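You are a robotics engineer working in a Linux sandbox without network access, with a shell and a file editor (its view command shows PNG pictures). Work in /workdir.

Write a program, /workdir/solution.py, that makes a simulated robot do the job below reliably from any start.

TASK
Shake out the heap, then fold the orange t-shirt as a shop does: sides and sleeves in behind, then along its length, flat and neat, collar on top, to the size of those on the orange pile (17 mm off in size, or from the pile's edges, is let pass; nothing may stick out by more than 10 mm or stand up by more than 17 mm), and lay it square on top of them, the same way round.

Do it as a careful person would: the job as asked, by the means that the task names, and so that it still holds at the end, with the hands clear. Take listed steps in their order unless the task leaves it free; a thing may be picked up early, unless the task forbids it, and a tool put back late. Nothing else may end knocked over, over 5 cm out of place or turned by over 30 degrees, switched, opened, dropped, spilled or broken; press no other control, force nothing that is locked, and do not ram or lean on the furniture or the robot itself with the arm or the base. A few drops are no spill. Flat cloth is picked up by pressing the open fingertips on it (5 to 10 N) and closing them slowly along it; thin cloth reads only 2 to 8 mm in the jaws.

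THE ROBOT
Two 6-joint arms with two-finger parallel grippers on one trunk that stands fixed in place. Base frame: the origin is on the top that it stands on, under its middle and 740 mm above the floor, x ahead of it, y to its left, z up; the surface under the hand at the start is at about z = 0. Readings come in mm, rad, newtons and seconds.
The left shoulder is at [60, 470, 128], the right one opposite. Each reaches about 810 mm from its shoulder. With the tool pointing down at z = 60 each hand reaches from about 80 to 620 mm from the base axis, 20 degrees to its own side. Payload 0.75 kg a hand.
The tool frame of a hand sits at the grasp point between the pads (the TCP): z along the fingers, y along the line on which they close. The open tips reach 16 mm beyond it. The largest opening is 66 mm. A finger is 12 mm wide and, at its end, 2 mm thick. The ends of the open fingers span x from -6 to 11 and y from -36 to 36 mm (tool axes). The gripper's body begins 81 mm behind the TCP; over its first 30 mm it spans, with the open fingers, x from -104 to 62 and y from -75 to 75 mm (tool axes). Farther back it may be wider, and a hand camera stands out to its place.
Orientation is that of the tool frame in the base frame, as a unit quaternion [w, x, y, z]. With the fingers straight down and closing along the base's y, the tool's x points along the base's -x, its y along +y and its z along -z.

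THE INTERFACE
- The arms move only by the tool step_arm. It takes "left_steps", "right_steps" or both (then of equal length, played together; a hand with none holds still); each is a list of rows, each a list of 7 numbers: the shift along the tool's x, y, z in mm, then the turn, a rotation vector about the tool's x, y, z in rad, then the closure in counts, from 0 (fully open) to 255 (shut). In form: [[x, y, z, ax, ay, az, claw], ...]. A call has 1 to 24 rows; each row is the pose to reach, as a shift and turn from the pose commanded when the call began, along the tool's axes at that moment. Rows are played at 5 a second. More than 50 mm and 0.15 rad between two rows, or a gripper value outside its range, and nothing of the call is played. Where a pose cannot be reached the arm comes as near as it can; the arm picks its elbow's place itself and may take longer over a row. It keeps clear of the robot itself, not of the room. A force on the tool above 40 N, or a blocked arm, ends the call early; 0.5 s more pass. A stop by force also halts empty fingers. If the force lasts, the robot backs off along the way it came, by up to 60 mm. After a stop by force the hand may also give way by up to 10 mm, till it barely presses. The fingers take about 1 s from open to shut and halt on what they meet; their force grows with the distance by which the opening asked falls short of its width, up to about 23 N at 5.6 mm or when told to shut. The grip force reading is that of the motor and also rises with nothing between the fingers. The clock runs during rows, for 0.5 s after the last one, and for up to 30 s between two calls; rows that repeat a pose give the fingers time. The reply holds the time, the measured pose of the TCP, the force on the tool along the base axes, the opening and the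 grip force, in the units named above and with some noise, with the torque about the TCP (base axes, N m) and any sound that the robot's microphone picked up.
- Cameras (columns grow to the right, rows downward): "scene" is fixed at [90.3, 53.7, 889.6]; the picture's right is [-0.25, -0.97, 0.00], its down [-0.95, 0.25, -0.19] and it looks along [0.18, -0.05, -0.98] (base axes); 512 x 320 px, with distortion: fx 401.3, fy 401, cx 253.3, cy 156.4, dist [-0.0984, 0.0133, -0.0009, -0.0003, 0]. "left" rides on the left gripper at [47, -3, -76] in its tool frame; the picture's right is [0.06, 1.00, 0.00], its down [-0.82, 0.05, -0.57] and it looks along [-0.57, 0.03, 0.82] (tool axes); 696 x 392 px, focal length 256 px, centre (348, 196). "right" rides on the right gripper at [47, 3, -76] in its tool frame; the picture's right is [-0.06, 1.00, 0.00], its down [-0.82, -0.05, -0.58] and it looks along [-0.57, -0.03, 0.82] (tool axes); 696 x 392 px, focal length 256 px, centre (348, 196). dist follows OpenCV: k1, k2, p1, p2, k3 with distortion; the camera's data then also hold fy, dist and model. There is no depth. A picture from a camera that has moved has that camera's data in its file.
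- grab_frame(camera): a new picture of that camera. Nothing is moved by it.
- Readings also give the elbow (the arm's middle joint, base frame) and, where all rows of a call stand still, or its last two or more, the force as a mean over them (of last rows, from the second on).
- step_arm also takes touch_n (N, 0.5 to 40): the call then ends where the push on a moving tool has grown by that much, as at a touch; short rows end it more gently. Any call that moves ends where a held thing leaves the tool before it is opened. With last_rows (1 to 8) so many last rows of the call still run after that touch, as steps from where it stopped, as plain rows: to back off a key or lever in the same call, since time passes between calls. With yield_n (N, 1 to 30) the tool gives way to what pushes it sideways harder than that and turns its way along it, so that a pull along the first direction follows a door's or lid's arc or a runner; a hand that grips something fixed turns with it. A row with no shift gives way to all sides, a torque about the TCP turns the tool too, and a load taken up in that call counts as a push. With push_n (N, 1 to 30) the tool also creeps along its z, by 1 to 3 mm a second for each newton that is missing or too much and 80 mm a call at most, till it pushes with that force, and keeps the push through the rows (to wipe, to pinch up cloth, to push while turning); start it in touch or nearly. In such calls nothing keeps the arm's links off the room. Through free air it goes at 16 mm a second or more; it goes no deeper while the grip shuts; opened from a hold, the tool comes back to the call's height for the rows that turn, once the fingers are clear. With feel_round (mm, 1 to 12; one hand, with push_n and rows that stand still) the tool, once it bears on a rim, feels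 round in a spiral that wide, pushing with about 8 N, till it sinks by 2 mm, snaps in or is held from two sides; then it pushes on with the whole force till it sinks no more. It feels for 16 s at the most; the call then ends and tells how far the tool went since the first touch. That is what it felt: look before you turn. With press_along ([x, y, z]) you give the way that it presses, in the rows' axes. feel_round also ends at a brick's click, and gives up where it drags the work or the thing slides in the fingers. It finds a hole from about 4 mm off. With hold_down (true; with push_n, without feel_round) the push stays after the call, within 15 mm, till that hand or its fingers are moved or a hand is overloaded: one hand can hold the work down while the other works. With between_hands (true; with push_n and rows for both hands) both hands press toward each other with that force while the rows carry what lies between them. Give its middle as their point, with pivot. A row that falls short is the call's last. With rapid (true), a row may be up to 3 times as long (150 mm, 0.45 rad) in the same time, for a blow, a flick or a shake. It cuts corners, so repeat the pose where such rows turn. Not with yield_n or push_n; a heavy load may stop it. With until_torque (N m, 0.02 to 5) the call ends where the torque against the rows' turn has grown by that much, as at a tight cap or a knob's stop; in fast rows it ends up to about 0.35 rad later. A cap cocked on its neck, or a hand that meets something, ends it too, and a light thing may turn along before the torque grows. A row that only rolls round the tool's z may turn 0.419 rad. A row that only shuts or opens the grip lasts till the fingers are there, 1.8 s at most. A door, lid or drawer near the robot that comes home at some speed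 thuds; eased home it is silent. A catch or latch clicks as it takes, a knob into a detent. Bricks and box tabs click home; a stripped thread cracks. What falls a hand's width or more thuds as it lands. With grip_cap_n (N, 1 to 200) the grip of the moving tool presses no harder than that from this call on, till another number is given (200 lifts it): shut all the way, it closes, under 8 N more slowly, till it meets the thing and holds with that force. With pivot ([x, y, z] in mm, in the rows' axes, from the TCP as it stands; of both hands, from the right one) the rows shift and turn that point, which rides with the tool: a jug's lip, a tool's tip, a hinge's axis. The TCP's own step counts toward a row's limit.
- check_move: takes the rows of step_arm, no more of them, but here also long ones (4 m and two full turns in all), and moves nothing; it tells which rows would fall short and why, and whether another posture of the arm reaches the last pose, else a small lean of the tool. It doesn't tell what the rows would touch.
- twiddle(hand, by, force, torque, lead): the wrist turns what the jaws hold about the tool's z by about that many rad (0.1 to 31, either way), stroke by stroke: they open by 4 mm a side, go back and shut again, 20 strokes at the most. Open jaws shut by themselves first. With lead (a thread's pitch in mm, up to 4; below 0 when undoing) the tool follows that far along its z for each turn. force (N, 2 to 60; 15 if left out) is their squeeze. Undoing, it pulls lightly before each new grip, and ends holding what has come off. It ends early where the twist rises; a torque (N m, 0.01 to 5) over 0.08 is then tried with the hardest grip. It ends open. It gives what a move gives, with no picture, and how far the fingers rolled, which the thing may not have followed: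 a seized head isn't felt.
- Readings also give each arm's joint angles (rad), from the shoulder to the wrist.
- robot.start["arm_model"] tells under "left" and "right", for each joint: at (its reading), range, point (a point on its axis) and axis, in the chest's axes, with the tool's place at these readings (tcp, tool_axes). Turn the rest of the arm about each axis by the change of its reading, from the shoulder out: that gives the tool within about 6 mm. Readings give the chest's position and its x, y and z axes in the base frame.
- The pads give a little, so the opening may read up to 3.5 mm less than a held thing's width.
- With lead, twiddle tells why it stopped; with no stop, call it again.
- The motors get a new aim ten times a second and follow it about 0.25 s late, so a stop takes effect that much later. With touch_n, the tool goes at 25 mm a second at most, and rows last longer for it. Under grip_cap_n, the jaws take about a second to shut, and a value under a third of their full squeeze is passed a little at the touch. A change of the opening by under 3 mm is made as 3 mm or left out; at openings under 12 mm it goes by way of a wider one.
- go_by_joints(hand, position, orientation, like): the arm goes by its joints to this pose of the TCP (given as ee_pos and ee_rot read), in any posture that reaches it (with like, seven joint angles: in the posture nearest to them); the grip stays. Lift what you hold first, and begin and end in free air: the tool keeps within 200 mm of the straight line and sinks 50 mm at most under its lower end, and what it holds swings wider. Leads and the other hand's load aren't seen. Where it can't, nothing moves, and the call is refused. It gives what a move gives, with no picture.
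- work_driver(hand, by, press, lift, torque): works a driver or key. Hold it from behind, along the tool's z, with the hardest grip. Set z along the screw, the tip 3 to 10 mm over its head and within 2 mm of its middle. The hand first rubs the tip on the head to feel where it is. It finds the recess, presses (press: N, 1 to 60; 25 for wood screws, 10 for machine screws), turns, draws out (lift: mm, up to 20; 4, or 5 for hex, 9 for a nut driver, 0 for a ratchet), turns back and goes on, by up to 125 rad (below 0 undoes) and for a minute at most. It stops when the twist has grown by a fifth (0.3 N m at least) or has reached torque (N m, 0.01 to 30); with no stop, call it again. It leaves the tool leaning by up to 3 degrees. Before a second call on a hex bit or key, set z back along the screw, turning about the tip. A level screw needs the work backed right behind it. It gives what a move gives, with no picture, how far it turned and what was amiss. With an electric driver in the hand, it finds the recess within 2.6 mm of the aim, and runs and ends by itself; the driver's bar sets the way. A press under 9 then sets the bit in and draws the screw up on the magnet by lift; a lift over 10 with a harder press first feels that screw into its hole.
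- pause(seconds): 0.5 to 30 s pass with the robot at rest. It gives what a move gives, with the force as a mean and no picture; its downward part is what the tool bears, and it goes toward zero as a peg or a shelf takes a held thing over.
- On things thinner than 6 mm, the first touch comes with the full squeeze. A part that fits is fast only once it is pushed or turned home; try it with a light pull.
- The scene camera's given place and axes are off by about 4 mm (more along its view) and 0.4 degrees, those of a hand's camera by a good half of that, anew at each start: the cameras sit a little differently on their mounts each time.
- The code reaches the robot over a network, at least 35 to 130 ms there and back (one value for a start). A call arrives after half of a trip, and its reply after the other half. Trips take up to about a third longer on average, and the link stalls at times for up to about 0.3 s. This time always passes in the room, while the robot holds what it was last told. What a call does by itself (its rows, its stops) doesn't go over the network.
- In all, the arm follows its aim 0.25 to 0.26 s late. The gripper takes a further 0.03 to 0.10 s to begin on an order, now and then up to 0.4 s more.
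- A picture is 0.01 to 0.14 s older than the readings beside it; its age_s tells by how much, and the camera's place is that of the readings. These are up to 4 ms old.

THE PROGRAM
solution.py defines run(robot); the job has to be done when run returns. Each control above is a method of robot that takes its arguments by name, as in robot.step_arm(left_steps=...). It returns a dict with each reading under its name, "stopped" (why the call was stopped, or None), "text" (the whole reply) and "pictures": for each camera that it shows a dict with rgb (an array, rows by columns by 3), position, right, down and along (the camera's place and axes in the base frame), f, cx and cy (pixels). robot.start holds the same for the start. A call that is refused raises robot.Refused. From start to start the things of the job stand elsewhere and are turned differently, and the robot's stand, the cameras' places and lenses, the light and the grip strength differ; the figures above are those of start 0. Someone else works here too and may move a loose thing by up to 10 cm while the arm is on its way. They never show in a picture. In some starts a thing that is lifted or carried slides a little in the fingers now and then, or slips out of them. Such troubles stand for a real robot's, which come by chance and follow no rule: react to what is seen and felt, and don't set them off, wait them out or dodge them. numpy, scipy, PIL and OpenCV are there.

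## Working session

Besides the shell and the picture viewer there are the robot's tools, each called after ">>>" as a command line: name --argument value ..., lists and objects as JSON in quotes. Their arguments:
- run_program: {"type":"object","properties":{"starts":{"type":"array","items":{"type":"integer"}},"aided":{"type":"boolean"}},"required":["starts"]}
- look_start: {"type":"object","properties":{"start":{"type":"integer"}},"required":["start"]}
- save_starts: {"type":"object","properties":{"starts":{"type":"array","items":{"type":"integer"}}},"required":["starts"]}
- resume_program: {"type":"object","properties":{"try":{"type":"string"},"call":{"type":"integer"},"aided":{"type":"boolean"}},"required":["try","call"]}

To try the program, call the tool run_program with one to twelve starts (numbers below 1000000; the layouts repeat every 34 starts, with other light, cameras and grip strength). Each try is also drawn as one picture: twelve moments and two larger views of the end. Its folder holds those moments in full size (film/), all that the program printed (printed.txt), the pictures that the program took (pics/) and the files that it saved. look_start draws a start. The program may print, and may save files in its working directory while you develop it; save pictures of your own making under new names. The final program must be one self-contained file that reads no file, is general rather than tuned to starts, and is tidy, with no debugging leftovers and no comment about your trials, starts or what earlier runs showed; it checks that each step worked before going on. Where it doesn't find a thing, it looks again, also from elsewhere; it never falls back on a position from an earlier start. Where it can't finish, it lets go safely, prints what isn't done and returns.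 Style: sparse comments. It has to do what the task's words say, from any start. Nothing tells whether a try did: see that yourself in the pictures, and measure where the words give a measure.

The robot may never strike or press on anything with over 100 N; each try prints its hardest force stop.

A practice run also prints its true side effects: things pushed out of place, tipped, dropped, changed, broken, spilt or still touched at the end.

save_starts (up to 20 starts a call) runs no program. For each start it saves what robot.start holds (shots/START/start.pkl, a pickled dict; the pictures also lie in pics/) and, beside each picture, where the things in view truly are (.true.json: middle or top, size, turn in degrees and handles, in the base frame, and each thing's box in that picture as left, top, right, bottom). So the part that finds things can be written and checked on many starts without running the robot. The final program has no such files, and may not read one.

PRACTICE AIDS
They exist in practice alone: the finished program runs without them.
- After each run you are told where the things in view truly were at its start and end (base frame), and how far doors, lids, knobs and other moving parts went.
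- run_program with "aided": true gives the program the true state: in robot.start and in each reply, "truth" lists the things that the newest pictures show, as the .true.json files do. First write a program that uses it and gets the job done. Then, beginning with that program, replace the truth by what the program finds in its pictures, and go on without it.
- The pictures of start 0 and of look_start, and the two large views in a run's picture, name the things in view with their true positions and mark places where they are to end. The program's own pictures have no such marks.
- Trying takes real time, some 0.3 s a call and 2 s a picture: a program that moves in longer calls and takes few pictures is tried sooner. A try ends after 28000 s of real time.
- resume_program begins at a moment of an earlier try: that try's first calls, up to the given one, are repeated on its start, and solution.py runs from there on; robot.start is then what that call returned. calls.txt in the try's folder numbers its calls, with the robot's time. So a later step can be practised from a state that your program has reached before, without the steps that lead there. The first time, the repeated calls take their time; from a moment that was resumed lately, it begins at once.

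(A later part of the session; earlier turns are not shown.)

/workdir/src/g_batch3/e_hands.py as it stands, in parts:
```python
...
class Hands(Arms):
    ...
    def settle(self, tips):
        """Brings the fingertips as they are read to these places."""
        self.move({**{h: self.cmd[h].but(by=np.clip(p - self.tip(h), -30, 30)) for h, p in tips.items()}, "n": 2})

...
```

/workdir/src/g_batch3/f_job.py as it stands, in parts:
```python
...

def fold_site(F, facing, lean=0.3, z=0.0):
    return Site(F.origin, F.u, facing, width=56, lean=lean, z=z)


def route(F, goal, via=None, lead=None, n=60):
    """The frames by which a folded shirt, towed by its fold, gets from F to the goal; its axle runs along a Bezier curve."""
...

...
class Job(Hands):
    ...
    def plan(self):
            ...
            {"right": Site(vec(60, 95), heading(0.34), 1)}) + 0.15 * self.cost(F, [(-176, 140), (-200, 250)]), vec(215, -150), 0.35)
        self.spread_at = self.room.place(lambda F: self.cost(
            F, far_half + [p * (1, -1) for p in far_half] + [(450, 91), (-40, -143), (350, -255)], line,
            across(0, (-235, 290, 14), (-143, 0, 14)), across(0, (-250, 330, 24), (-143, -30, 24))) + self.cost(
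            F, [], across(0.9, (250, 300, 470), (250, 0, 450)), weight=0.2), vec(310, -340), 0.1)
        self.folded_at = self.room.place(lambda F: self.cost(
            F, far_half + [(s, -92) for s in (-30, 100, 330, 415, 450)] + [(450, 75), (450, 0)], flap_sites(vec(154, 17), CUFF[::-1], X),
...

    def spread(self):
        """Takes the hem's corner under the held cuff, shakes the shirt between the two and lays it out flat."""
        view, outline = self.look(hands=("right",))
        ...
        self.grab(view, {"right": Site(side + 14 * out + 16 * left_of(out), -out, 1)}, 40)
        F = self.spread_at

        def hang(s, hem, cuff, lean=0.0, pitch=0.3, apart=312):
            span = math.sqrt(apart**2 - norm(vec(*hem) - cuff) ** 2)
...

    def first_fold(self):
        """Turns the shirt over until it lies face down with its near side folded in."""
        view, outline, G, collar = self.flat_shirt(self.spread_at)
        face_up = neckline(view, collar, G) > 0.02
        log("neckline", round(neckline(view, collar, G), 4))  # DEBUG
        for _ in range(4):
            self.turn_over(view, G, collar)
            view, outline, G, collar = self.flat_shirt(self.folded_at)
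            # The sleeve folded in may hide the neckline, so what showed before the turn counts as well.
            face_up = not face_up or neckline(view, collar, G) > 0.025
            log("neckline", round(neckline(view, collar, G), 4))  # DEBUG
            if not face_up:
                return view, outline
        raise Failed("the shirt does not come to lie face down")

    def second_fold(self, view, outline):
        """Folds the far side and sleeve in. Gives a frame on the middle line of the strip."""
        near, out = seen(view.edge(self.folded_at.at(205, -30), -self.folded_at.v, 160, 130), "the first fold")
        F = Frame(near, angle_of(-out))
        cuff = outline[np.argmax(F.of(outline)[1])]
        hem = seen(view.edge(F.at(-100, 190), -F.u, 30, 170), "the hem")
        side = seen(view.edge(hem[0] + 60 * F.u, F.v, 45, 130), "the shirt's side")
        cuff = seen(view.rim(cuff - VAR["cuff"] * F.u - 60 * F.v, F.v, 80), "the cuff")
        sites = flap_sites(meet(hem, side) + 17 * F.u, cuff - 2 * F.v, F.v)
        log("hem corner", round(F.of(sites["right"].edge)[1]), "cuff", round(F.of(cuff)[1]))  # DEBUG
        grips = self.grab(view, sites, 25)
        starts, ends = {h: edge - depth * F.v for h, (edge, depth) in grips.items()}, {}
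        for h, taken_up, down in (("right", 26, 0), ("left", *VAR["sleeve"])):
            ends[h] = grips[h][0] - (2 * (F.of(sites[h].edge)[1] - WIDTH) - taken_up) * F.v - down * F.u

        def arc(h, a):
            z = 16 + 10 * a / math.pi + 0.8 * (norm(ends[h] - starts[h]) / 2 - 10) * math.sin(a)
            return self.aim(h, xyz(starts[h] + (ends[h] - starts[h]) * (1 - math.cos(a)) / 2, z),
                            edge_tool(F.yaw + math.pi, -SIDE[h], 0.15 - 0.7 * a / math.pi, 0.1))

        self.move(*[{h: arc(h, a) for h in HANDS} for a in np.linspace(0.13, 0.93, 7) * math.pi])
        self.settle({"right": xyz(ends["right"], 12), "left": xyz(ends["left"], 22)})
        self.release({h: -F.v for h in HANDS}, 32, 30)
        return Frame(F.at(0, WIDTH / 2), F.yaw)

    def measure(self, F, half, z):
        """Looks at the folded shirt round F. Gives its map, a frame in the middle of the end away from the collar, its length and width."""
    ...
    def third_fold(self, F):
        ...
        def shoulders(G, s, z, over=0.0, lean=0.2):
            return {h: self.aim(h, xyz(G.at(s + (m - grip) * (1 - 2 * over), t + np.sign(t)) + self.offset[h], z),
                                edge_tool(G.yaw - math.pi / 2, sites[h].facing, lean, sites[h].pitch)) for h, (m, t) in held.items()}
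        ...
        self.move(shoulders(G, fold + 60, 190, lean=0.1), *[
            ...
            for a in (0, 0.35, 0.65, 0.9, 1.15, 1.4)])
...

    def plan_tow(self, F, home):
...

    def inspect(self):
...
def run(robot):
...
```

View /workdir/view/a.png

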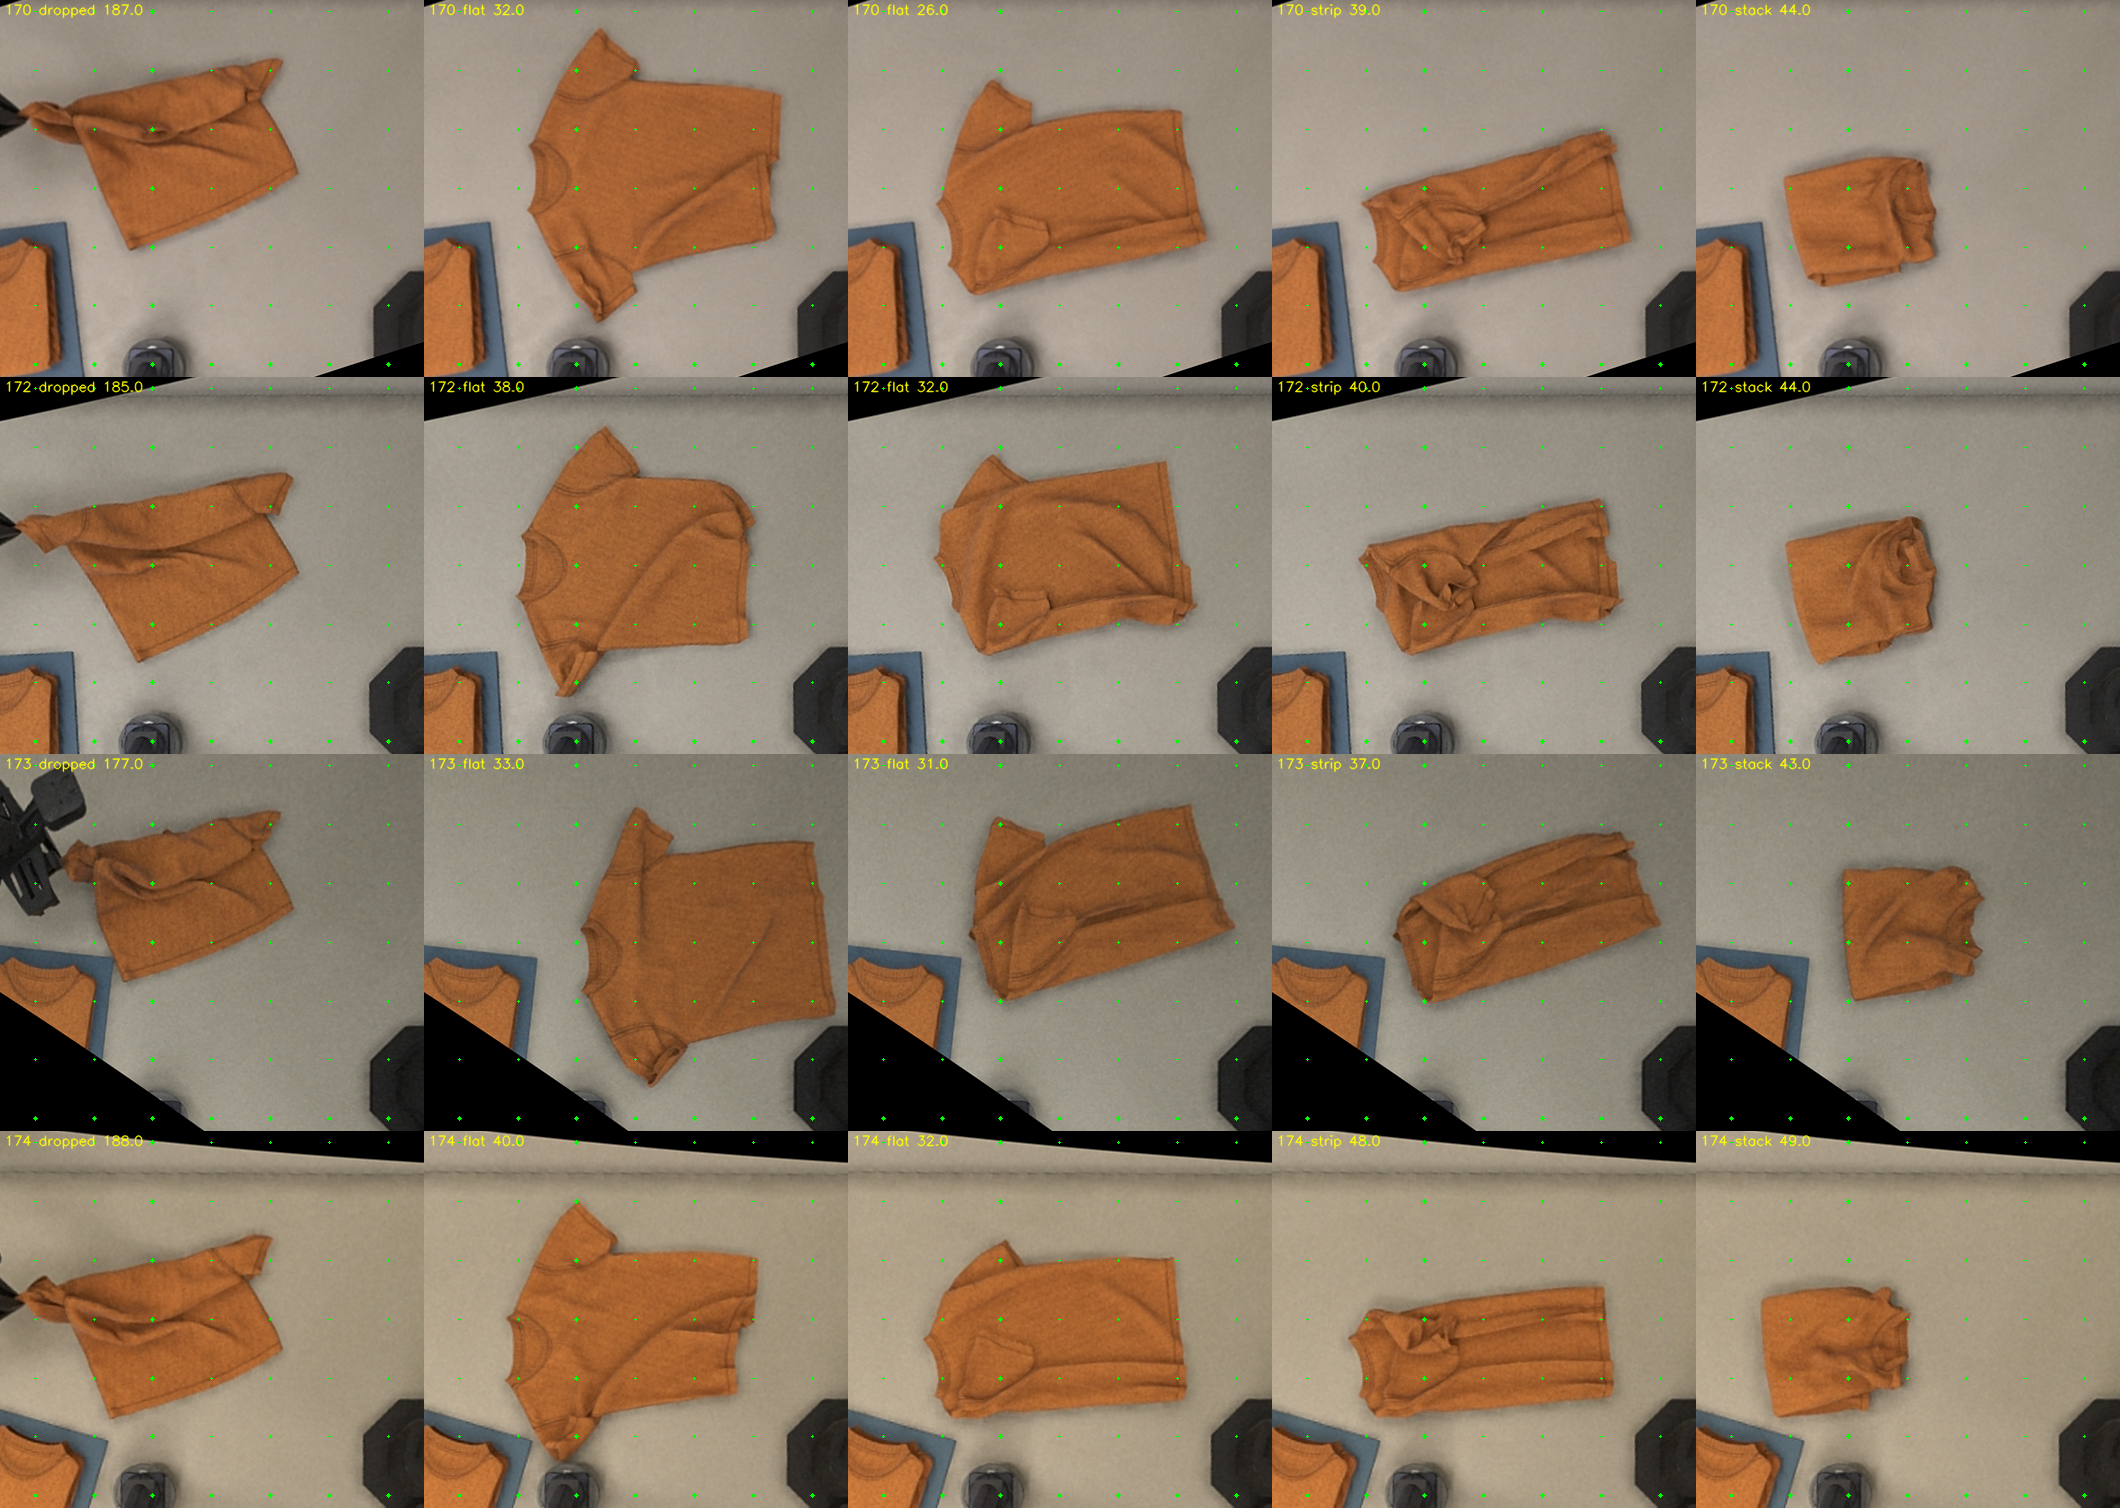

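```bash
cd /workdir && cat > /tmp/e1.py <<'EOF'
import sys; sys.path.insert(0,'tools')
from ed import sub, between
f='g/f_job.py'
between(f,'def fold_site(','def route(','''def corner_sites(F, far, width=WIDTH):
    """The grips at the two ends of the last fold: the left hand's, on the side `far`, at the fold; the right hand's at the side."""
    a, inset = VAR["angle"], VAR["corner"]
    inward = math.cos(a) * F.u + math.sin(a) * far * F.v
    return {"left": Site(F.at(0, far * (width / 2 - inset)), F.u, -far, 0.25, width=VAR["bite"], lean=0.3),
            "right": Site(F.at(inset, far * (inset - width / 2)) - inset / max(math.cos(a), math.sin(a)) * inward, inward, far, 0.45, width=VAR["bite"], lean=0.3)}


def carrying(sites, z, step, most):
    """The ways to hold the hands, at height z, that have gripped at these sites."""
    return {h: leanings(xyz(s.edge + 20 * s.inward, z), edge_tool(angle_of(s.inward), s.facing, s.lean, s.pitch), step, most)
            for h, s in sites.items()}


''')
between(f,'        self.spread_at = self.room.place(','        self.folded_at =','''        self.spread_at = self.room.place(lambda F: self.cost(
            F, far_half + [(0, -154), (250, -175), (340, -190), (385, -150), (430, -58), (450, 91), (-40, -143)], line,
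            across(0, (-160, 290, 14), (-140, 0, 14)), across(0, (-175, 330, 24), (-140, -30, 24))) + self.cost(
            F, [], across(0.9, (245, 300, 465), (245, 0, 470)), weight=0.2), vec(280, -340), 0.1)
''')
between(f,'''        F = self.spread_at

        def hang(''','''    def first_fold(''','''
    def take_far_side(self, view, outline, F):
        """Takes a shirt that lies badly spread by its far cuff and the far corner of its hem."""
        cuff = outline[np.argmax(F.of(outline)[1])]
        cuff = seen(view.rim(cuff - 10 * F.u - 40 * F.v, F.v, 60), "the cuff")
        side = seen(view.rim(F.at(40, 90), F.v, 110), "the shirt's side")
        hem = seen(view.rim(side - 18 * F.v, -F.u, 110), "the hem")
        self.grab(view, {"left": Site(cuff, -F.v, -1), "right": Site(hem, F.u, 1)}, 40)

    def spread(self):
        """Shakes the shirt, held by a cuff and the hem's corner under it, and lays it out flat."""
        F = self.spread_at

        def hang(s, hem, cuff, lean=0.0, pitch=0.3, apart=312):
            span = math.sqrt(apart**2 - norm(vec(*hem) - cuff) ** 2)
            return {"right": self.aim("right", xyz(F.at(s, hem[0]), hem[1]), swung(edge_tool(F.yaw + math.pi / 2, 1, 0.5 + pitch), F.v, lean)),
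                    "left": self.aim("left", xyz(F.at(s + span, cuff[0]), cuff[1]), swung(tool(F.yaw - math.pi / 2, pitch), F.v, lean))}

        self.move(hang(0, (0, 260), (60, 220), apart=295), hang(20, (30, 520), (30, VAR["tilt"]), pitch=0.5))
        self.shake(*[xyz(k * 50 * F.v, -10) for k in (-1, 1, -1, 1)], *[(0, 0, z) for z in (0, -90, 0, -90)])
        far = self.farthest_out(F, 245, (305, 460), (0, 470))
        hem = (0, 470), (45, 350), (140, 255), (250, 165), (350, 90), (385, 14)
        cuff = (0, 461), (110, 400), (215, 325), (320, 240), (405, 150), (405, 14)
        self.move(*[hang(0, (far - a, y), (far - b, z), 0.5 * (1 - k), 0.3 * (1 - k), 312 - 17 * k**2)
                    for k, (a, y), (b, z) in zip(np.linspace(0, 1, 6), hem, cuff)])
        self.release({"right": -F.u, "left": unit(F.u - 0.5 * F.v)}, 26)

    def flat_shirt(self, guess):
        """Looks at the shirt laid out. Gives its map, outline, frame, the collar's far point and how well the far half fits."""
        view, outline = self.look()
        F, fit = fit_shirt(view, guess)
        tag("flat")  # DEBUG
        log("fit", round(fit, 2), F.origin.round(), round(F.yaw, 2))  # DEBUG
        if fit < 0.4:
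            raise Failed("the shirt does not lie spread out")
        return view, outline, F, collar_point(outline, F, 52), fit

    def fold_line(self, view, outline, F, collar):
        """The ends of the line of the first fold, at the hem and on the shoulder."""
        side, out = seen(view.edge(F.at(90, 100), F.v, 65, 110), "the shirt's side")
        hem = seen(view.rim(side - 58 * out, -left_of(out), 160), "the hem")
        shoulder = outline[F.of(outline)[1] > F.of(collar)[1] + 15]
        return hem, shoulder[np.argmin(abs(norm(shoulder - collar) - VAR["seam"]))]

    def turn_over(self, view, hem, seam):
        """Lifts the shirt by the line of the first fold and lays it on its other face, the side and sleeve on top."""
        self.grab(view, line_sites(hem, seam, unit(seam - hem)), 40)
        F, apart = self.folded_at, self.stretch(415)

        def line(s, t, z, lean):
            return {h: self.aim(h, xyz(F.at(s + apart * (h == "left"), t), z), swung(tool(F.yaw - SIDE[h] * math.pi / 2, 0.3), F.v, lean))
                    for h in HANDS}

        self.move(line(-10, 60, 410, 0))
        self.shake((0, 0, -70), (0, 0, 0), (0, 0, -70))
        far = self.farthest_out(F, VAR["far"], (400, 360), (0, 360))
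        self.move(line(15, far, 385, 0.3), line(15, far - 8, 345, 0.3),
                  *[line(15, far - 8 - (far + 69) * k**0.85, 325 * (1 - k) + 26, 0.3 + 0.2 * k) for k in np.linspace(0.1, 1, 6)])
        self.settle({h: xyz(self.cmd[h].tip[:2] - 15 * F.v, 9) for h in HANDS})
        self.release({h: SIDE[h] * F.u for h in HANDS}, 34)

''')
sub(f,'''    def spread(self):
        """Takes the hem's corner under the held cuff, shakes the shirt between the two and lays it out flat."""''','''    def take_hem(self):
        """Takes the hem's corner that has come to lie under the held cuff."""''')
between(f,'    def first_fold(','    def measure(','''    def first_fold(self):
        """Turns the shirt over until it lies face down with its near side folded in."""
        for attempt in range(3):
            view, outline, F, collar, fit = self.flat_shirt(self.spread_at)
            if fit > 0.75 and F.of(collar)[0] > 405:
                break
            log("respread", round(F.of(collar)[0]))  # DEBUG
            if attempt == 2:
                raise Failed("the shirt does not come to lie flat")
            self.take_far_side(view, outline, F)
            self.spread()
        face_up = neckline(view, collar, F) > 0.02
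        log("neckline", round(neckline(view, collar, F), 4))  # DEBUG
        for _ in range(4):
            hem, seam = self.fold_line(view, outline, F, collar)
            log("line", np.round([F.of(p) for p in (hem, seam, collar)]).tolist(), "length", round(norm(hem - seam)))  # DEBUG
            self.turn_over(view, hem, seam)
            view, outline, F, collar, fit = self.flat_shirt(self.folded_at)
            # The sleeve folded in may hide the neckline, so what showed before the turn counts as well.
            face_up = not face_up or neckline(view, collar, F) > 0.025
            log("neckline", round(neckline(view, collar, F), 4))  # DEBUG
            if not face_up:
                return view, outline
        raise Failed("the shirt does not come to lie face down")

    def second_fold(self, view, outline):
        """Folds the far side and sleeve in. Gives a frame on the middle line of the strip."""
        near, out = seen(view.edge(self.folded_at.at(205, -30), -self.folded_at.v, 160, 130), "the first fold")
        F = Frame(near, angle_of(-out))
        cuff = outline[np.argmax(F.of(outline)[1])]
        hem = seen(view.edge(F.at(-100, 190), -F.u, 30, 170), "the hem")
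        side = seen(view.edge(hem[0] + 60 * F.u, F.v, 45, 130), "the shirt's side")
        cuff = seen(view.rim(cuff - VAR["cuff"] * F.u - 60 * F.v, F.v, 80), "the cuff")
        sites = flap_sites(meet(hem, side) + 17 * F.u, cuff - 2 * F.v, F.v)
        log("hem corner", np.round(F.of(sites["right"].edge)), "cuff", np.round(F.of(cuff)))  # DEBUG
        grips, starts, ends = self.grab(view, sites, 25), {}, {}
        for h, flat, taken_up, down in (("right", 242, 26, 0), ("left", 328 - 0.78 * VAR["cuff"], *VAR["sleeve"])):
            # Cloth that lies in a pleat is drawn out first.
            (edge, depth), t = grips[h], F.of(sites[h].edge)[1]
            pleat = max(flat - t, 0)
            starts[h] = edge + (pleat - depth) * F.v
            ends[h] = edge - (2 * (t - WIDTH) + pleat - taken_up) * F.v - down * F.u

        def arc(h, a):
            z = 16 + 10 * a / math.pi + VAR["loft"] * (norm(ends[h] - starts[h]) / 2 - 10) * math.sin(a)
            tip = xyz(starts[h] + (ends[h] - starts[h]) * (1 - math.cos(a)) / 2, z)
            tip[0] = min(tip[0], self.room.limit - 45 if self.room.wall else 999)
            return self.aim(h, tip, edge_tool(F.yaw + math.pi, -SIDE[h], 0.15 - VAR["flip"] * a / math.pi, 0.1))

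        self.move(*[{h: arc(h, a) for h in HANDS} for a in np.linspace(0.06, 0.93, 8) * math.pi])
        self.settle({"right": xyz(ends["right"], 12), "left": xyz(ends["left"], 22)})
        snap(self, "flap")  # DEBUG
        self.release({h: -F.v for h in HANDS}, 32, 30)
        return Frame(F.at(0, WIDTH / 2), F.yaw)

''')
sub(f,'t + np.sign(t))','t + VAR["apart"] * np.sign(t))')
sub(f,'math.sin(a), -0.5 * math.sin(a))','math.sin(a), -VAR["tuck"] * math.sin(a))')
between(f,'    def plan_tow(','    def inspect(','''    def last_stop(self, home, far):
        """The frame nearest to `home` to which the right hand can go along, on the line by which the left hand tows alone."""
        d = np.arange(0, 170, 10.0)
        stops = home.moved(0.79 * d, -0.61 * far * d)
        tips, R, _ = stops.ways(carrying(corner_sites(Frame((0, 0), 0), far), PILE_TOP + 22, 0.1, 0.8)["right"])
        k = np.argmax(np.append(self.room.margin("right", tips, R).max(-1)[:-1] > 6, True))
        log("last stop", d[k])  # DEBUG
        return Frame(stops.origin[k], home.yaw)

    def plan_tow(self, F, goal, far):
        """The frames by which the shirt is towed: a curve on the table, then a straight run."""
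        room, offsets = self.room, np.arange(-300, 301, 75)
        run, lead, x, y = (a.ravel() for a in np.meshgrid((60, 110, 170, 230, 300), (30, 90, 160), offsets, offsets))
        via = np.column_stack([x, y])
        path = route(F, goal.moved(run), via, lead[:, None], 20)
        turn, step = wrap(np.diff(path.yaw, axis=0)), norm(np.diff(path.at(AXLE, 0), axis=0))
        left = run + np.cumsum(step[::-1], 0)[::-1]
        cost = 0.02 * left[0] + (abs(turn) * (8 + 30 * np.exp(-left / AXLE)) + 300 * turn**2 / (step + 40 * abs(turn))).sum(0)
        sides = np.array([path.at(s, t) for s in (0, 100, 210) for t in (-95, 95)])
        askew = (room.off_board(sides) < 0).mean(0) * abs(wrap(path.yaw - goal.yaw))
        cost += 1.5 * (-room.free(sides, 75)).clip(0).max((0, 1)) + VAR["askew"] * askew.max(0)
        best = np.argsort(cost)[:150]
        hands = carrying(corner_sites(Frame((0, 0), 0), far), 80, 0.3, 0.9)
        strain = room.strain(hands, Frame(path.origin[::2, best], path.yaw[::2, best]), ()).min((-1, -2))
        k = best[np.argmin(cost[best] + strain.max(0))]
        log("tow run", run[k], "lead", lead[k], "via", via[k], "cost", round(cost[k]), "strain", round(strain.max(0)[best == k][0]))  # DEBUG
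        JOB.append((F, goal, run[k], via[k], lead[k]))  # DEBUG
        return spaced(route(F, goal.moved(run[k]), via[k], lead[k])) + [goal.moved(s) for s in np.linspace(run[k], 0, 1 + run[k] // 25)[1:]]

    def sight(self, poses):
        """Holds the empty hands over these poses at the pile; gives by how much each one's camera sees the pile shifted."""
        pile, shifts = self.room.pile, {}
        self.hover({h: P.but(grip=counts(44)) for h, P in poses.items()}, 24)
        for h, P in poses.items():
            shifts[h] = fit_pile(Picture(self.picture(h)), pile, P.tip[:2])[0].at(*pile.of(P.tip[:2])) - P.tip[:2]
            log("    sight", h, P.tip.round(), shifts[h].round())  # DEBUG
        self.rise(poses)
        return shifts

    def tow(self, F):
        """Takes the folded shirt by the two ends of its fold and draws it up onto the pile from the collar's end."""
        room = self.room
        self.find_pile(room.pile)
        room.top, home = PILE_TOP + 25, self.place(LENGTH)
        far = 1 if home.v[1] > 0 else -1
        stop = self.last_stop(home, far)
        shifts = self.sight({h: room.best({h: carrying(corner_sites(G, far), PILE_TOP + 20, 0.1, 0.8)[h]}, via=())[h] for h, G in zip(HANDS, (home, stop))})
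        view, F, length, width = self.measure(F, 60, 15)
        tag("stack")  # DEBUG
        log("stack", round(length), round(width), F.origin.round(), round(F.yaw, 2))  # DEBUG
        home, stop = (G.moved((LENGTH - length) / 2) for G in (home, stop))
        frames = self.plan_tow(F, stop, far)
        sides = [F.of(seen(view.edge(F.at(45, 0), k * F.v, 20, 150), "a side of the shirt")[0])[1] for k in (1, -1)]
        sites = corner_sites(F.moved(0, np.mean(sides)), far, sides[0] - sides[1])
        for site in sites.values():
            site.edge = seen(view.rim(site.edge + 25 * site.inward, -site.inward, 60), "a corner of the shirt")
        held = {h: (*F.of(edge + depth * sites[h].inward - self.offset[h]), spin("ZY", -F.yaw, 0) @ self.cmd[h].R)
                for h, (edge, depth) in self.grab(view, sites, 25).items()}
        log("held", np.round([held[h][:2] for h in HANDS]).tolist(), "sides", np.round(sides))  # DEBUG

        def poses(G, z, there=1.0, hands=HANDS):
            return {h: self.aim(h, xyz(G.at(s, t + VAR["taut"] * np.sign(t)) + there * shifts[h] + (1 - there) * self.offset[h], z),
                                spin("ZY", G.yaw, 0) @ R) for h, (s, t, R) in held.items() if h in hands}

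        legs, z = [], 32
        for k, G in enumerate([F] + frames):
            z = max(z, np.interp(room.off_board(G.at(0, vec(-95, 0, 95))).min(), (20, 80), (VAR["high"], 0)))
            legs.append(poses(G, min(z, PILE_TOP + 30 + 0.4 * norm(G.origin - stop.origin)), k / len(frames)))
        half = len(legs) - 7  # DEBUG
        self.move(*legs[:half])  # DEBUG
        snap(self, "towing")  # DEBUG
        legs = legs[half:]  # DEBUG
        self.move(*legs)
        self.laid = True
        self.settle({h: P.tip for h, P in poses(stop, PILE_TOP + VAR["land"]).items()})
        snap(self, "landed", *HANDS)  # DEBUG
        self.release({"right": -spin("ZY", home.yaw - F.yaw, 0)[:2, :2] @ sites["right"].inward}, VAR["free"], 30)
        if norm(stop.origin - home.origin) > 1:
            self.move({**poses(home, PILE_TOP + 28, hands=["left"]), "n": 2 + int(norm(stop.origin - home.origin) / 20)})
            self.settle({"left": poses(home, PILE_TOP + VAR["land"])["left"].tip})
            snap(self, "alone", "left")  # DEBUG
        self.release({"left": -home.u}, VAR["free"], 30)

''')
sub(f,'''            job.spread()
''','''            job.take_hem()
            job.spread()
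''')
f='g/e_hands.py'
sub(f,'''        self.move({**{h: self.cmd[h].but(by=np.clip(p - self.tip(h), -30, 30)) for h, p in tips.items()}, "n": 2})''',
'''        poses = {h: self.aim(h, self.cmd[h].tip + np.clip(p - self.tip(h), -30, 30), self.cmd[h].R) for h, p in tips.items()}
        self.go({**self.room.apart(poses), "n": 2})''')
f='g/z_debug.py'
between(f,'VAR = {','VARIANTS = []','''VAR = {"width": 56, "inset": 17, "open": 28, "free": 36, "cuff": 10, "sleeve": (26, 12), "roll": 26, "arc": 1.5, "high": 88, "askew": 80, "rounds": 2,
       "angle": math.pi / 2, "corner": 24, "bite": 56, "tilt": 270, "seam": 42, "far": 255, "loft": 0.8, "flip": 0.7, "apart": 4, "tuck": 0.6, "taut": 2, "land": 19}
''')
f='tools/fake3.py'
between(f,"    old=J.trailing","    after('tow'","")
EOF
python3 /tmp/e1.py && cat tools/build.py tools/variants.py && echo > g/z_variants.txt && OMP_NUM_THREADS=1 python3 tools/fake3.py | cut -c1-420
```

```text
import glob,sys,re
def source(debug=True):
    parts=[open(f).read() for f in sorted(glob.glob('/workdir/g/[a-y]_*.py'))]
    s=''.join(parts)
    if debug: return s+open('/workdir/g/z_debug.py').read()+(open('/workdir/g/z_variants.txt').read() if len(glob.glob('/workdir/g/z_variants.txt')) else '')
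    return ''.join(l for l in s.splitlines(True) if '# DEBUG' not in l)
if __name__=='__main__':
    open('/workdir/solution.py','w').write(source('final' not in sys.argv))
import sys,pickle,numpy as np
# variants.py "{start:{...},...}"
V=eval(sys.argv[1]);ids={}
for k,n in enumerate(V):
    ids[int(np.asarray(pickle.load(open(f'/workdir/shots/{n}/start.pkl','rb'))['pictures']['scene']['position']).dot([7,13,29]))]=k
assert len(ids)==len(V)
open('/workdir/g/z_variants.txt','w').write(f'VARIANTS = {list(V.values())}\nIDS = {ids}\n')
0 t=245 cpu=11.5 lim 646 pile [  99. -257.] [ 215. -150.] 0.35 c0 [ 362. -254.] 0.1 c17 [ 320. -318.] 0.23 c50 ['strip 429 186 order 0 drag 250 cost 25', 'stack 231 184 [226.  76.] -2.92', 'tow run 170 lead 160 via [300   0] cost 70 strain 200', 'over [ -6. -16.  -6.  -7.]'] strains [6, 0, 0, 0, 0, 4, 0, 6, 0, 5, 200, 1, 6]
      stack: left -39 row 13 [[395.0, 15.0, 60.0]]
      stack: right -36 row 23 [[407.0, 300.0, 60.0]]
      stack: left -40 row 5 [[534.0, 289.0, 60.0]]
      stack: right -37 row 0 [[402.0, 304.0, 60.0]]
1 t=236 cpu=11.2 lim 562 pile [345. 298.] [ 215. -150.] 0.35 c0 [ 362. -308.] 0.3 c20 [ 270. -318.] 0.1 c51 ['strip 429 186 order 0 drag 290 cost 25', 'stack 230 184 [224. 121.] -3.04', 'tow run 60 lead 30 via [-300    0] cost 126 strain 206', 'over [ -5. -14.  -6.  -5.]'] strains [5, 0, 0, 0, 0, 5, 0, 5, 0, 19, 206, 1, 5]
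      stack: right -24 row 23 [[291.0, 331.0, 88.0]]
      stack: right -45 row 9 [[365.0, 332.0, 88.0]]
      towing: right -33 row 0 [[388.0, 311.0, 88.0]]
2 t=242 cpu=11.8 lim 598 pile [  20. -252.] [ 165. -150.] 0.35 c4 [ 362. -254.] 0.1 c17 [ 320. -300.] 0.23 c50 ['strip 430 186 order 0 drag 230 cost 25', 'stack 231 184 [232.  74.] -2.92', 'tow run 110 lead 160 via [225 150] cost 60 strain 52', 'over [ -6. -16.  -5.  -7.]'] strains [4, 0, 0, 0, 0, 2, 0, 4, 0, 7, 52, 1, 4]
      stack: left -42 row 18 [[428.0, 165.0, 37.0]]
      stack: left -42 row 19 [[413.0, 301.0, 37.0]]
      stack: right -42 row 13 [[277.0, 302.0, 37.0]]
      stack: right -32 row 3 [[258.0, 310.0, 37.0]]
3 t=236 cpu=12.4 lim 742 pile [ 150. -202.] [ 233. -150.] 0.35 c1 [ 380. -340.] 0.23 c21 [ 402. -350.] 0.37 c60 ['strip 430 184 order 0 drag 190 cost 28', 'stack 231 183 [272. -28.] -2.76', 'tow run 60 lead 160 via [300 150] cost 65 strain 29', 'over [ -7. -14.  -7.  -7.]'] strains [5, 4, 0, 0, 0, 6, 0, 5, 3, 0, 29, 2, 5, 8, 5]
      stack: left -30 row 17 [[480.0, -31.0, 42.0]]
      stack: left -39 row 11 [[534.0, 172.0, 42.0]]
4 t=233 cpu=12.2 lim 550 pile [  -7. -217.] [ 115. -150.] 0.35 c8 [ 330. -222.] 0.1 c21 [ 270. -332.] 0.1 c68 ['strip 430 186 order 0 drag 290 cost 25', 'stack 230 184 [223. 111.] -3.04', 'tow run 110 lead 30 via [75 75] cost 50 strain 8', 'over [ -6. -14.  -6.  -7.]'] strains [4, 0, 0, 0, 0, 14, 0, 4, 0, 23, 8, 1, 4]
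5 t=236 cpu=12.3 lim 552 pile [341. 236.] [ 233. -200.] 0.35 c4 [ 380. -354.] 0.23 c22 [ 338. -382.] 0.23 c62 ['strip 429 186 order 0 drag 250 cost 30', 'stack 230 184 [243.  11.] -2.91', 'tow run 110 lead 160 via [-150  150] cost 65 strain 18', 'over [ -6. -14.  -6.  -5.]'] strains [6, 0, 0, 0, 0, 7, 0, 6, 0, 27, 18, 1, 6]
6 t=245 cpu=12.1 lim 542 pile [314. 333.] [ 215. -150.] 0.35 c0 [ 362. -290.] 0.23 c19 [ 270. -318.] 0.1 c51 ['strip 430 186 order 0 drag 290 cost 26', 'stack 232 184 [221. 123.] -3.04', 'tow run 60 lead 30 via [-300  -75] cost 146 strain 224', 'over [ -6. -15.  -6.  -6.]'] strains [5, 0, 0, 0, 0, 5, 0, 5, 0, 27, 224, 1, 31, 5, 5]
      stack: left -35 row 17 [[28.0, 51.0, 32.0]]
      stack: left -29 row 0 [[11.0, 76.0, 32.0]]
      stack: left -4 row 19 [[132.0, 408.0, 88.0]]
      stack: right -30 row 23 [[276.0, 345.0, 88.0]]
      stack: right -44 row 6 [[331.0, 348.0, 88.0]]
      towing: right -41 row 0 [[334.0, 343.0, 88.0]]
7 t=246 cpu=12.4 lim 504 pile [315. 154.] [ 183. -250.] 0.35 c8 [ 348. -422.] 0.44 c56 [ 320. -450.] 0.23 c74 ['strip 430 186 order 0 drag 270 cost 31', 'stack 232 184 [223. -37.] -2.92', 'tow run 60 lead 160 via [   0 -225] cost 124 strain 17', 'over [ -6. -14.  -6.  -5.]'] strains [7, 14, 0, 0, 0, 10, 4, 7, 0, 0, 17, 1, 7]
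8 t=235 cpu=12.4 lim 548 pile [ -40. -235.] [ 115. -150.] 0.35 c8 [ 330. -222.] 0.1 c17 [ 288. -318.] 0.24 c61 ['strip 430 185 order 0 drag 250 cost 31', 'stack 231 184 [192.  74.] -2.91', 'tow run 110 lead 160 via [75  0] cost 59 strain 18', 'over [ -6. -16.  -7.  -7.]'] strains [2, 0, 0, 0, 0, 2, 4, 2, 0, 20, 18, 2, 2]
9 t=241 cpu=12.3 lim 690 pile [  78. -217.] [ 215. -150.] 0.35 c0 [ 362. -290.] 0.17 c18 [ 402. -350.] 0.37 c54 ['strip 429 185 order 0 drag 250 cost 26', 'stack 231 183 [252.  27.] -2.77', 'tow run 110 lead 160 via [225 150] cost 63 strain 36', 'over [ -7. -14.  -6.  -7.]'] strains [5, 4, 0, 0, 0, 6, 0, 5, 0, 0, 36, 2, 4, 5, 5]
      stack: left -45 row 20 [[476.0, 123.0, 50.0]]
      stack: left -40 row 11 [[480.0, 234.0, 50.0]]
10 t=250 cpu=11.9 lim 742 pile [ 120. -252.] [ 215. -150.] 0.35 c0 [ 362. -290.] 0.17 c18 [ 406. -282.] 0.44 c49 ['strip 429 185 order 0 drag 190 cost 23', 'stack 231 184 [255.  31.] -2.7', 'tow run 170 lead 160 via [300  75] cost 66 strain 217', 'over [ -7. -15.  -6.  -7.]'] strains [6, 6, 0, 0, 0, 3, 0, 6, 2, 5, 217, 1, 8, 6]
      stack: left -47 row 18 [[462.0, -7.0, 32.0]]
      stack: right -48 row 23 [[433.0, 300.0, 32.0]]
      stack: left -45 row 3 [[564.0, 287.0, 32.0]]
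      stack: right -47 row 8 [[418.0, 306.0, 32.0]]
      stack: right -48 row 11 [[307.0, 269.0, 83.0]]
11 t=252 cpu=12.0 lim 752 pile [ 181. -209.] [ 215. -182.] 0.35 c3 [ 380. -340.] 0.17 c21 [ 402. -368.] 0.37 c58 ['strip 429 184 order 0 drag 270 cost 25', 'stack 231 183 [246.  26.] -2.77', 'tow run 170 lead 90 via [300   0] cost 79 strain 126', 'over [ -7. -15.  -6.  -7.]'] strains [6, 0, 0, 0, 0, 6, 0, 6, 2, 1, 126, 6, 9, 8, 8, 8, 7, 6, 4, 6]
      stack: left -41 row 19 [[432.0, -28.0, 77.0]]
      stack: right -19 row 20 [[482.0, 204.0, 78.0]]
      stack: left -46 row 13 [[553.0, 266.0, 78.0]]
      stack: right -20 row 19 [[407.0, 263.0, 78.0]]
      stack: right -14 row 1 [[385.0, 261.0, 78.0]]
12 t=235 cpu=11.7 lim 556 pile [321. 254.] [ 215. -150.] 0.35 c0 [ 380. -340.] 0.23 c21 [ 302. -332.] 0.17 c54 ['strip 431 185 order 0 drag 210 cost 28', 'stack 232 184 [239.  28.] -2.97', 'tow run 60 lead 90 via [-300  150] cost 100 strain 39', 'over [ -6. -14.  -6.  -5.]'] strains [6, 0, 0, 0, 0, 5, 0, 6, 0, 13, 39, 1, 6]
13 t=239 cpu=11.8 lim 560 pile [324. 267.] [ 215. -150.] 0.35 c0 [ 380. -340.] 0.23 c21 [ 302. -332.] 0.17 c54 ['strip 430 186 order 0 drag 210 cost 28', 'stack 232 183 [238.  25.] -2.97', 'tow run 60 lead 160 via [-300  150] cost 98 strain 30', 'over [ -7. -14.  -6.  -5.]'] strains [6, 0, 0, 0, 0, 5, 0, 6, 0, 20, 30, 1, 6]
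14 t=258 cpu=12.4 lim 742 pile [ 190. -245.] [ 197. -164.] 0.35 c4 [ 380. -322.] 0.17 c34 [ 270. -368.] 0.1 c70 ['    hidden [ 481. -257.]', 'strip 430 185 order 0 drag 270 cost 29', 'stack 231 184 [228.  53.] -3.04', 'tow run 170 lead 90 via [300 -75] cost 78 strain 63', 'over [ -7. -15.  -6.  -6.]'] strains [6, 11, 0, 10, 0, 0, 7, 0, 6, 9, 5, 63, 2, 4, 4, 5, 8, 8, 8, 8, 8, 4, 6]
      stack: left -46 row 15 [[380.0, -25.0, 72.0]]
      stack: left -31 row 23 [[560.0, 233.0, 76.0]]
      stack: right -44 row 9 [[453.0, 231.0, 76.0]]
      stack: left -36 row 0 [[559.0, 234.0, 76.0]]
15 t=242 cpu=11.6 lim 514 pile [252. 191.] [ 197. -218.] 0.35 c6 [ 362. -390.] 0.3 c36 [ 320. -418.] 0.16 c71 ['strip 429 185 order 0 drag 250 cost 32', 'stack 232 184 [251. -19.] -2.98', 'tow run 60 lead 90 via [  0 -75] cost 120 strain 27', 'over [ -6. -13.  -6.  -5.]'] strains [6, 27, 0, 0, 0, 13, 1, 6, 0, 2, 27, 1, 6]
      dropped: right -4 row 1 [[166.0, -451.0, 14.0]]
      dropped: right -4 row 0 [[166.0, -450.0, 16.0]]
16 t=250 cpu=11.6 lim 698 pile [  89. -270.] [ 215. -150.] 0.35 c0 [ 362. -254.] 0.1 c17 [ 320. -318.] 0.23 c49 ['strip 429 186 order 0 drag 250 cost 26', 'stack 233 183 [223.  77.] -2.91', 'tow run 230 lead 160 via [225 -75] cost 67 strain 269', 'over [ -7. -15.  -6.  -6.]'] strains [6, 0, 0, 0, 0, 4, 0, 6, 0, 7, 269, 1, 4, 6]
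      stack: left -39 row 13 [[396.0, 13.0, 38.0]]
      stack: right -59 row 23 [[397.0, 334.0, 38.0]]
      stack: left -41 row 1 [[537.0, 330.0, 38.0]]
      stack: right -59 row 6 [[385.0, 340.0, 38.0]]
      stack: right -41 row 4 [[278.0, 306.0, 85.0]]
17 t=252 cpu=11.5 lim 742 pile [ 164. -238.] [ 215. -150.] 0.35 c0 [ 362. -290.] 0.17 c18 [ 402. -318.] 0.36 c54 ['strip 429 185 order 0 drag 210 cost 25', 'stack 231 183 [270.  25.] -2.78', 'tow run 170 lead 160 via [225  75] cost 76 strain 482', 'over [ -6. -15.  -6.  -6.]'] strains [6, 5, 0, 0, 0, 5, 0, 6, 0, 7, 482, 1, 8, 6]
      stack: left -31 row 18 [[473.0, 22.0, 32.0]]
      stack: right -109 row 23 [[384.0, 396.0, 58.0]]
      stack: left -41 row 6 [[487.0, 441.0, 58.0]]
      stack: right -109 row 0 [[379.0, 397.0, 58.0]]
      stack: right -32 row 6 [[271.0, 309.0, 88.0]]
18 t=238 cpu=12.3 lim 534 pile [  -3. -210.] [ 101. -164.] 0.35 c9 [ 348. -276.] 0.24 c34 [ 252. -350.] 0.24 c72 ['strip 429 185 order 0 drag 270 cost 33', 'stack 231 184 [149.  61.] -2.9', 'tow run 60 lead 160 via [225  75] cost 68 strain 15', 'over [ -7. -15.  -6.  -6.]'] strains [4, 0, 0, 6, 0, 2, 8, 4, 0, 20, 15, 10, 4]
      dropped: right -25 row 1 [[421.0, -238.0, 510.0]]
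      dropped: left -30 row 4 [[7.0, -24.0, 24.0]]
      dropped: left -30 row 0 [[7.0, -24.0, 54.0]]
19 t=230 cpu=12.0 lim 598 pile [   6. -219.] [ 165. -150.] 0.35 c4 [ 362. -254.] 0.1 c17 [ 370. -250.] 0.5 c64 ['strip 429 186 order 0 drag 190 cost 25', 'stack 231 184 [202.  51.] -2.64', 'tow run 110 lead 160 via [75  0] cost 57 strain 8', 'over [ -7. -15.  -6.  -6.]'] strains [4, 5, 0, 0, 0, 1, 4, 4, 0, 18, 8, 1, 4]
20 t=240 cpu=11.6 lim 552 pile [351. 309.] [ 215. -150.] 0.35 c0 [ 362. -290.] 0.23 c19 [ 270. -318.] 0.1 c51 ['strip 429 186 order 0 drag 250 cost 28', 'stack 231 184 [228.  81.] -3.04', 'tow run 60 lead 90 via [-300   75] cost 88 strain 66', 'over [ -6. -14.  -6.  -6.]'] strains [5, 0, 0, 0, 0, 5, 0, 5, 0, 29, 66, 1, 5]
      folded: right -48 row 3 [[441.0, 202.0, 182.0]]
      folded: right -45 row 2 [[425.0, 229.0, 150.0]]
      folded: right -15 row 1 [[443.0, 199.0, 186.0]]
21 t=240 cpu=11.5 lim 554 pile [309. 376.] [ 215. -150.] 0.35 c0 [ 330. -222.] 0.1 c17 [ 270. -318.] 0.1 c51 ['strip 430 185 order 0 drag 290 cost 25', 'stack 230 184 [223. 123.] -3.05', 'tow run 60 lead 30 via [-225    0] cost 79 strain 48', 'over [ -6. -14.  -6.  -5.]'] strains [5, 0, 0, 0, 0, 5, 0, 5, 0, 34, 48, 1, 8, 5, 5]
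      folded: right -22 row 8 [[472.0, 102.0, 195.0]]
      towing: right -25 row 7 [[288.0, 291.0, 88.0]]
      landed: right -33 row 3 [[381.0, 250.0, 79.0]]
      alone: right -30 row 1 [[403.0, 210.0, 176.0]]
22 t=247 cpu=12.1 lim 554 pile [331. 136.] [ 183. -250.] 0.35 c8 [ 348. -422.] 0.44 c55 [ 334. -450.] 0.23 c75 ['strip 430 186 order 0 drag 270 cost 37', 'stack 232 184 [235. -34.] -2.92', 'tow run 110 lead 30 via [-300  300] cost 105 strain 24', 'over [ -6. -14.  -6.  -5.]'] strains [7, 1, 0, 0, 0, 13, 5, 7, 0, 0, 24, 1, 7]
23 t=237 cpu=11.6 lim 546 pile [ -40. -250.] [ 115. -150.] 0.35 c8 [ 312. -208.] 0.1 c19 [ 370. -250.] 0.5 c77 ['strip 429 186 order 0 drag 250 cost 25', 'stack 231 183 [174. 100.] -2.64', 'tow run 110 lead 90 via [150  75] cost 62 strain 18', 'over [ -8. -16.  -6.  -7.]'] strains [2, 0, 0, 0, 2, 15, 4, 2, 0, 22, 18, 1, 2]
24 t=263 cpu=11.7 lim 496 pile [ -96. -222.] [  65. -150.] 0.35 c12 [ 280. -190.] 0.1 c20 [  70. -314.] -0.23 c74 ['strip 430 186 order 1 drag 190 cost 40', 'stack 232 184 [148.  22.] 2.91', 'tow run 230 lead 90 via [-75 -75] cost 66 strain 24', 'over [ -6. -15.  -6.  -7.]'] strains [1, 0, 0, 0, 2, 6, 6, 2, 0, 101, 24, 30, 8, 6, 30, 32, 2]
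      folded: right -39 row 4 [[-111.0, 50.0, 125.0]]
      folded: right -38 row 1 [[-111.0, 50.0, 124.0]]
      stack: left -44 row 21 [[270.0, -87.0, 32.0]]
      stack: left -35 row 16 [[400.0, 27.0, 32.0]]
      stack: right -12 row 22 [[43.0, -8.0, 38.0]]
      towing: right -24 row 0 [[30.0, -4.0, 56.0]]
      towing: right -9 row 1 [[-128.0, 48.0, 66.0]]
      landed: right -61 row 6 [[-135.0, 20.0, 78.0]]
      landed: right -34 row 8 [[-139.0, 9.0, 158.0]]
      alone: right -44 row 1 [[-91.0, 11.0, 175.0]]
25 t=243 cpu=12.0 lim 532 pile [ -85. -200.] [ 101. -150.] 0.35 c9 [ 330. -240.] 0.17 c28 [ 270. -300.] 0.24 c59 ['strip 429 184 order 0 drag 230 cost 31', 'stack 230 183 [178.  74.] -2.91', 'tow run 170 lead 30 via [   0 -150] cost 60 strain 8', 'over [ -8. -14.  -7.  -8.]'] strains [2, 0, 0, 0, 0, 0, 5, 2, 0, 32, 8, 5, 2]
      dropped: right -11 row 1 [[405.0, -207.0, 510.0]]
      dropped: left -10 row 1 [[44.0, 8.0, 48.0]]
      dropped: left -16 row 2 [[34.0, 20.0, 18.0]]
      dropped: left -12 row 0 [[21.0, 37.0, 54.0]]
      towing: right -5 row 4 [[-5.0, 55.0, 88.0]]
26 t=232 cpu=11.6 lim 650 pile [  33. -202.] [ 215. -150.] 0.35 c0 [ 362. -290.] 0.17 c18 [ 402. -282.] 0.43 c51 ['strip 429 185 order 0 drag 250 cost 20', 'stack 232 184 [229.  83.] -2.71', 'tow run 110 lead 160 via [150  75] cost 64 strain 25', 'over [ -6. -15.  -6.  -6.]'] strains [4, 0, 0, 0, 0, 2, 0, 4, 0, 4, 25, 1, 4]
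27 t=243 cpu=11.7 lim 540 pile [ -70. -235.] [  97. -150.] 0.35 c9 [ 316. -208.] 0.1 c17 [ 270. -300.] 0.23 c59 ['strip 429 186 order 0 drag 230 cost 32', 'stack 230 184 [181.  75.] -2.92', 'tow run 110 lead 160 via [225 150] cost 56 strain 25', 'over [ -6. -14.  -6.  -7.]'] strains [2, 0, 0, 0, 0, 1, 5, 2, 0, 29, 25, 5, 2]
28 t=245 cpu=12.0 lim 548 pile [351. 392.] [ 215. -150.] 0.35 c0 [ 330. -226.] 0.1 c17 [ 388. -286.] 0.43 c47 ['strip 430 185 order 0 drag 310 cost 20', 'stack 231 183 [191. 136.] -2.7', 'tow run 60 lead 90 via [-300  -75] cost 145 strain 111', 'over [ -5. -14.  -5.  -6.]'] strains [4, 0, 0, 0, 0, 1, 0, 4, 0, 29, 111, 8, 4]
      folded: right -40 row 7 [[366.0, 255.0, 155.0]]
      folded: right -34 row 2 [[366.0, 255.0, 150.0]]
      folded: right -40 row 2 [[400.0, 210.0, 187.0]]
      stack: left -45 row 16 [[29.0, 42.0, 32.0]]
      stack: left -33 row 3 [[-36.0, 126.0, 32.0]]
      stack: right -32 row 22 [[155.0, 324.0, 51.0]]
      stack: left -4 row 21 [[97.0, 390.0, 88.0]]
      stack: right -27 row 13 [[205.0, 326.0, 88.0]]
      stack: left -13 row 3 [[120.0, 400.0, 88.0]]
      stack: right -13 row 9 [[275.0, 315.0, 88.0]]
      towing: right -42 row 21 [[364.0, 249.0, 86.0]]
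      alone: right -22 row 1 [[417.0, 184.0, 182.0]]
29 t=234 cpu=12.5 lim 606 pile [  46. -238.] [ 165. -150.] 0.35 c4 [ 362. -290.] 0.23 c19 [ 320. -318.] 0.23 c50 ['strip 429 185 order 0 drag 250 cost 26', 'stack 230 184 [226.  73.] -2.92', 'tow run 60 lead 90 via [225  75] cost 64 strain 17', 'over [ -6. -15.  -6.  -6.]'] strains [5, 0, 0, 0, 0, 4, 0, 5, 0, 6, 17, 1, 5]
30 t=253 cpu=11.5 lim 552 pile [327. 384.] [ 215. -150.] 0.35 c0 [ 330. -222.] 0.1 c17 [ 388. -250.] 0.36 c47 ['strip 428 185 order 0 drag 290 cost 19', 'stack 231 183 [228. 162.] -2.78', 'tow run 60 lead 160 via [-300  -75] cost 182 strain 239', 'over [ -6. -15.  -6.  -6.]'] strains [5, 0, 0, 0, 0, 2, 0, 5, 0, 33, 239, 15, 206, 5]
      folded: right -40 row 7 [[350.0, 264.0, 155.0]]
      folded: right -23 row 1 [[350.0, 264.0, 128.0]]
      folded: right -45 row 1 [[370.0, 239.0, 186.0]]
      stack: left -37 row 19 [[46.0, 67.0, 32.0]]
      stack: right -35 row 16 [[42.0, 331.0, 32.0]]
      stack: left -31 row 1 [[-63.0, 306.0, 32.0]]
      stack: right -47 row 7 [[112.0, 382.0, 32.0]]
      stack: left -24 row 23 [[95.0, 441.0, 88.0]]
      stack: right -40 row 0 [[161.0, 380.0, 86.0]]
      stack: left -24 row 0 [[98.0, 441.0, 88.0]]
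      stack: right -30 row 0 [[220.0, 358.0, 88.0]]
      towing: right -16 row 0 [[264.0, 324.0, 88.0]]
31 t=242 cpu=11.9 lim 760 pile [ 199. -219.] [ 201. -218.] 0.35 c6 [ 466. -272.] 0.17 c42 [ 434. -350.] 0.43 c70 ['strip 430 185 order 0 drag 250 cost 26', 'stack 230 184 [264.  16.] -2.71', 'tow run 110 lead 30 via [300  75] cost 72 strain 32', 'over [ -7. -14.  -6.  -6.]'] strains [6, 0, 0, 0, 0, 6, 0, 6, 7, 2, 32, 1, 8, 6]
      stack: left -38 row 17 [[461.0, -24.0, 88.0]]
      stack: left -35 row 19 [[550.0, 168.0, 88.0]]
32 t=242 cpu=11.6 lim 558 pile [351. 156.] [ 201. -218.] 0.35 c6 [ 380. -408.] 0.36 c47 [  70. -350.] -0.3 c83 ['strip 430 185 order 1 drag 210 cost 25', 'stack 231 184 [175.  -2.] 2.84', 'tow run 60 lead 30 via [-75  75] cost 112 strain 27', 'over [ -5. -13.  -6.  -5.]'] strains [7, 26, 0, 0, 5, 13, 4, 0, 7, 0, 0, 27, 1, 7]
33 t=237 cpu=11.6 lim 594 pile [ -23. -249.] [ 165. -150.] 0.35 c4 [ 348. -258.] 0.1 c16 [ 270. -318.] 0.1 c51 ['strip 429 185 order 0 drag 290 cost 26', 'stack 231 183 [223. 120.] -3.04', 'tow run 60 lead 160 via [150  75] cost 57 strain 18', 'over [ -6. -16.  -6.  -7.]'] strains [2, 0, 0, 0, 0, 5, 0, 3, 0, 21, 18, 1, 3]
```

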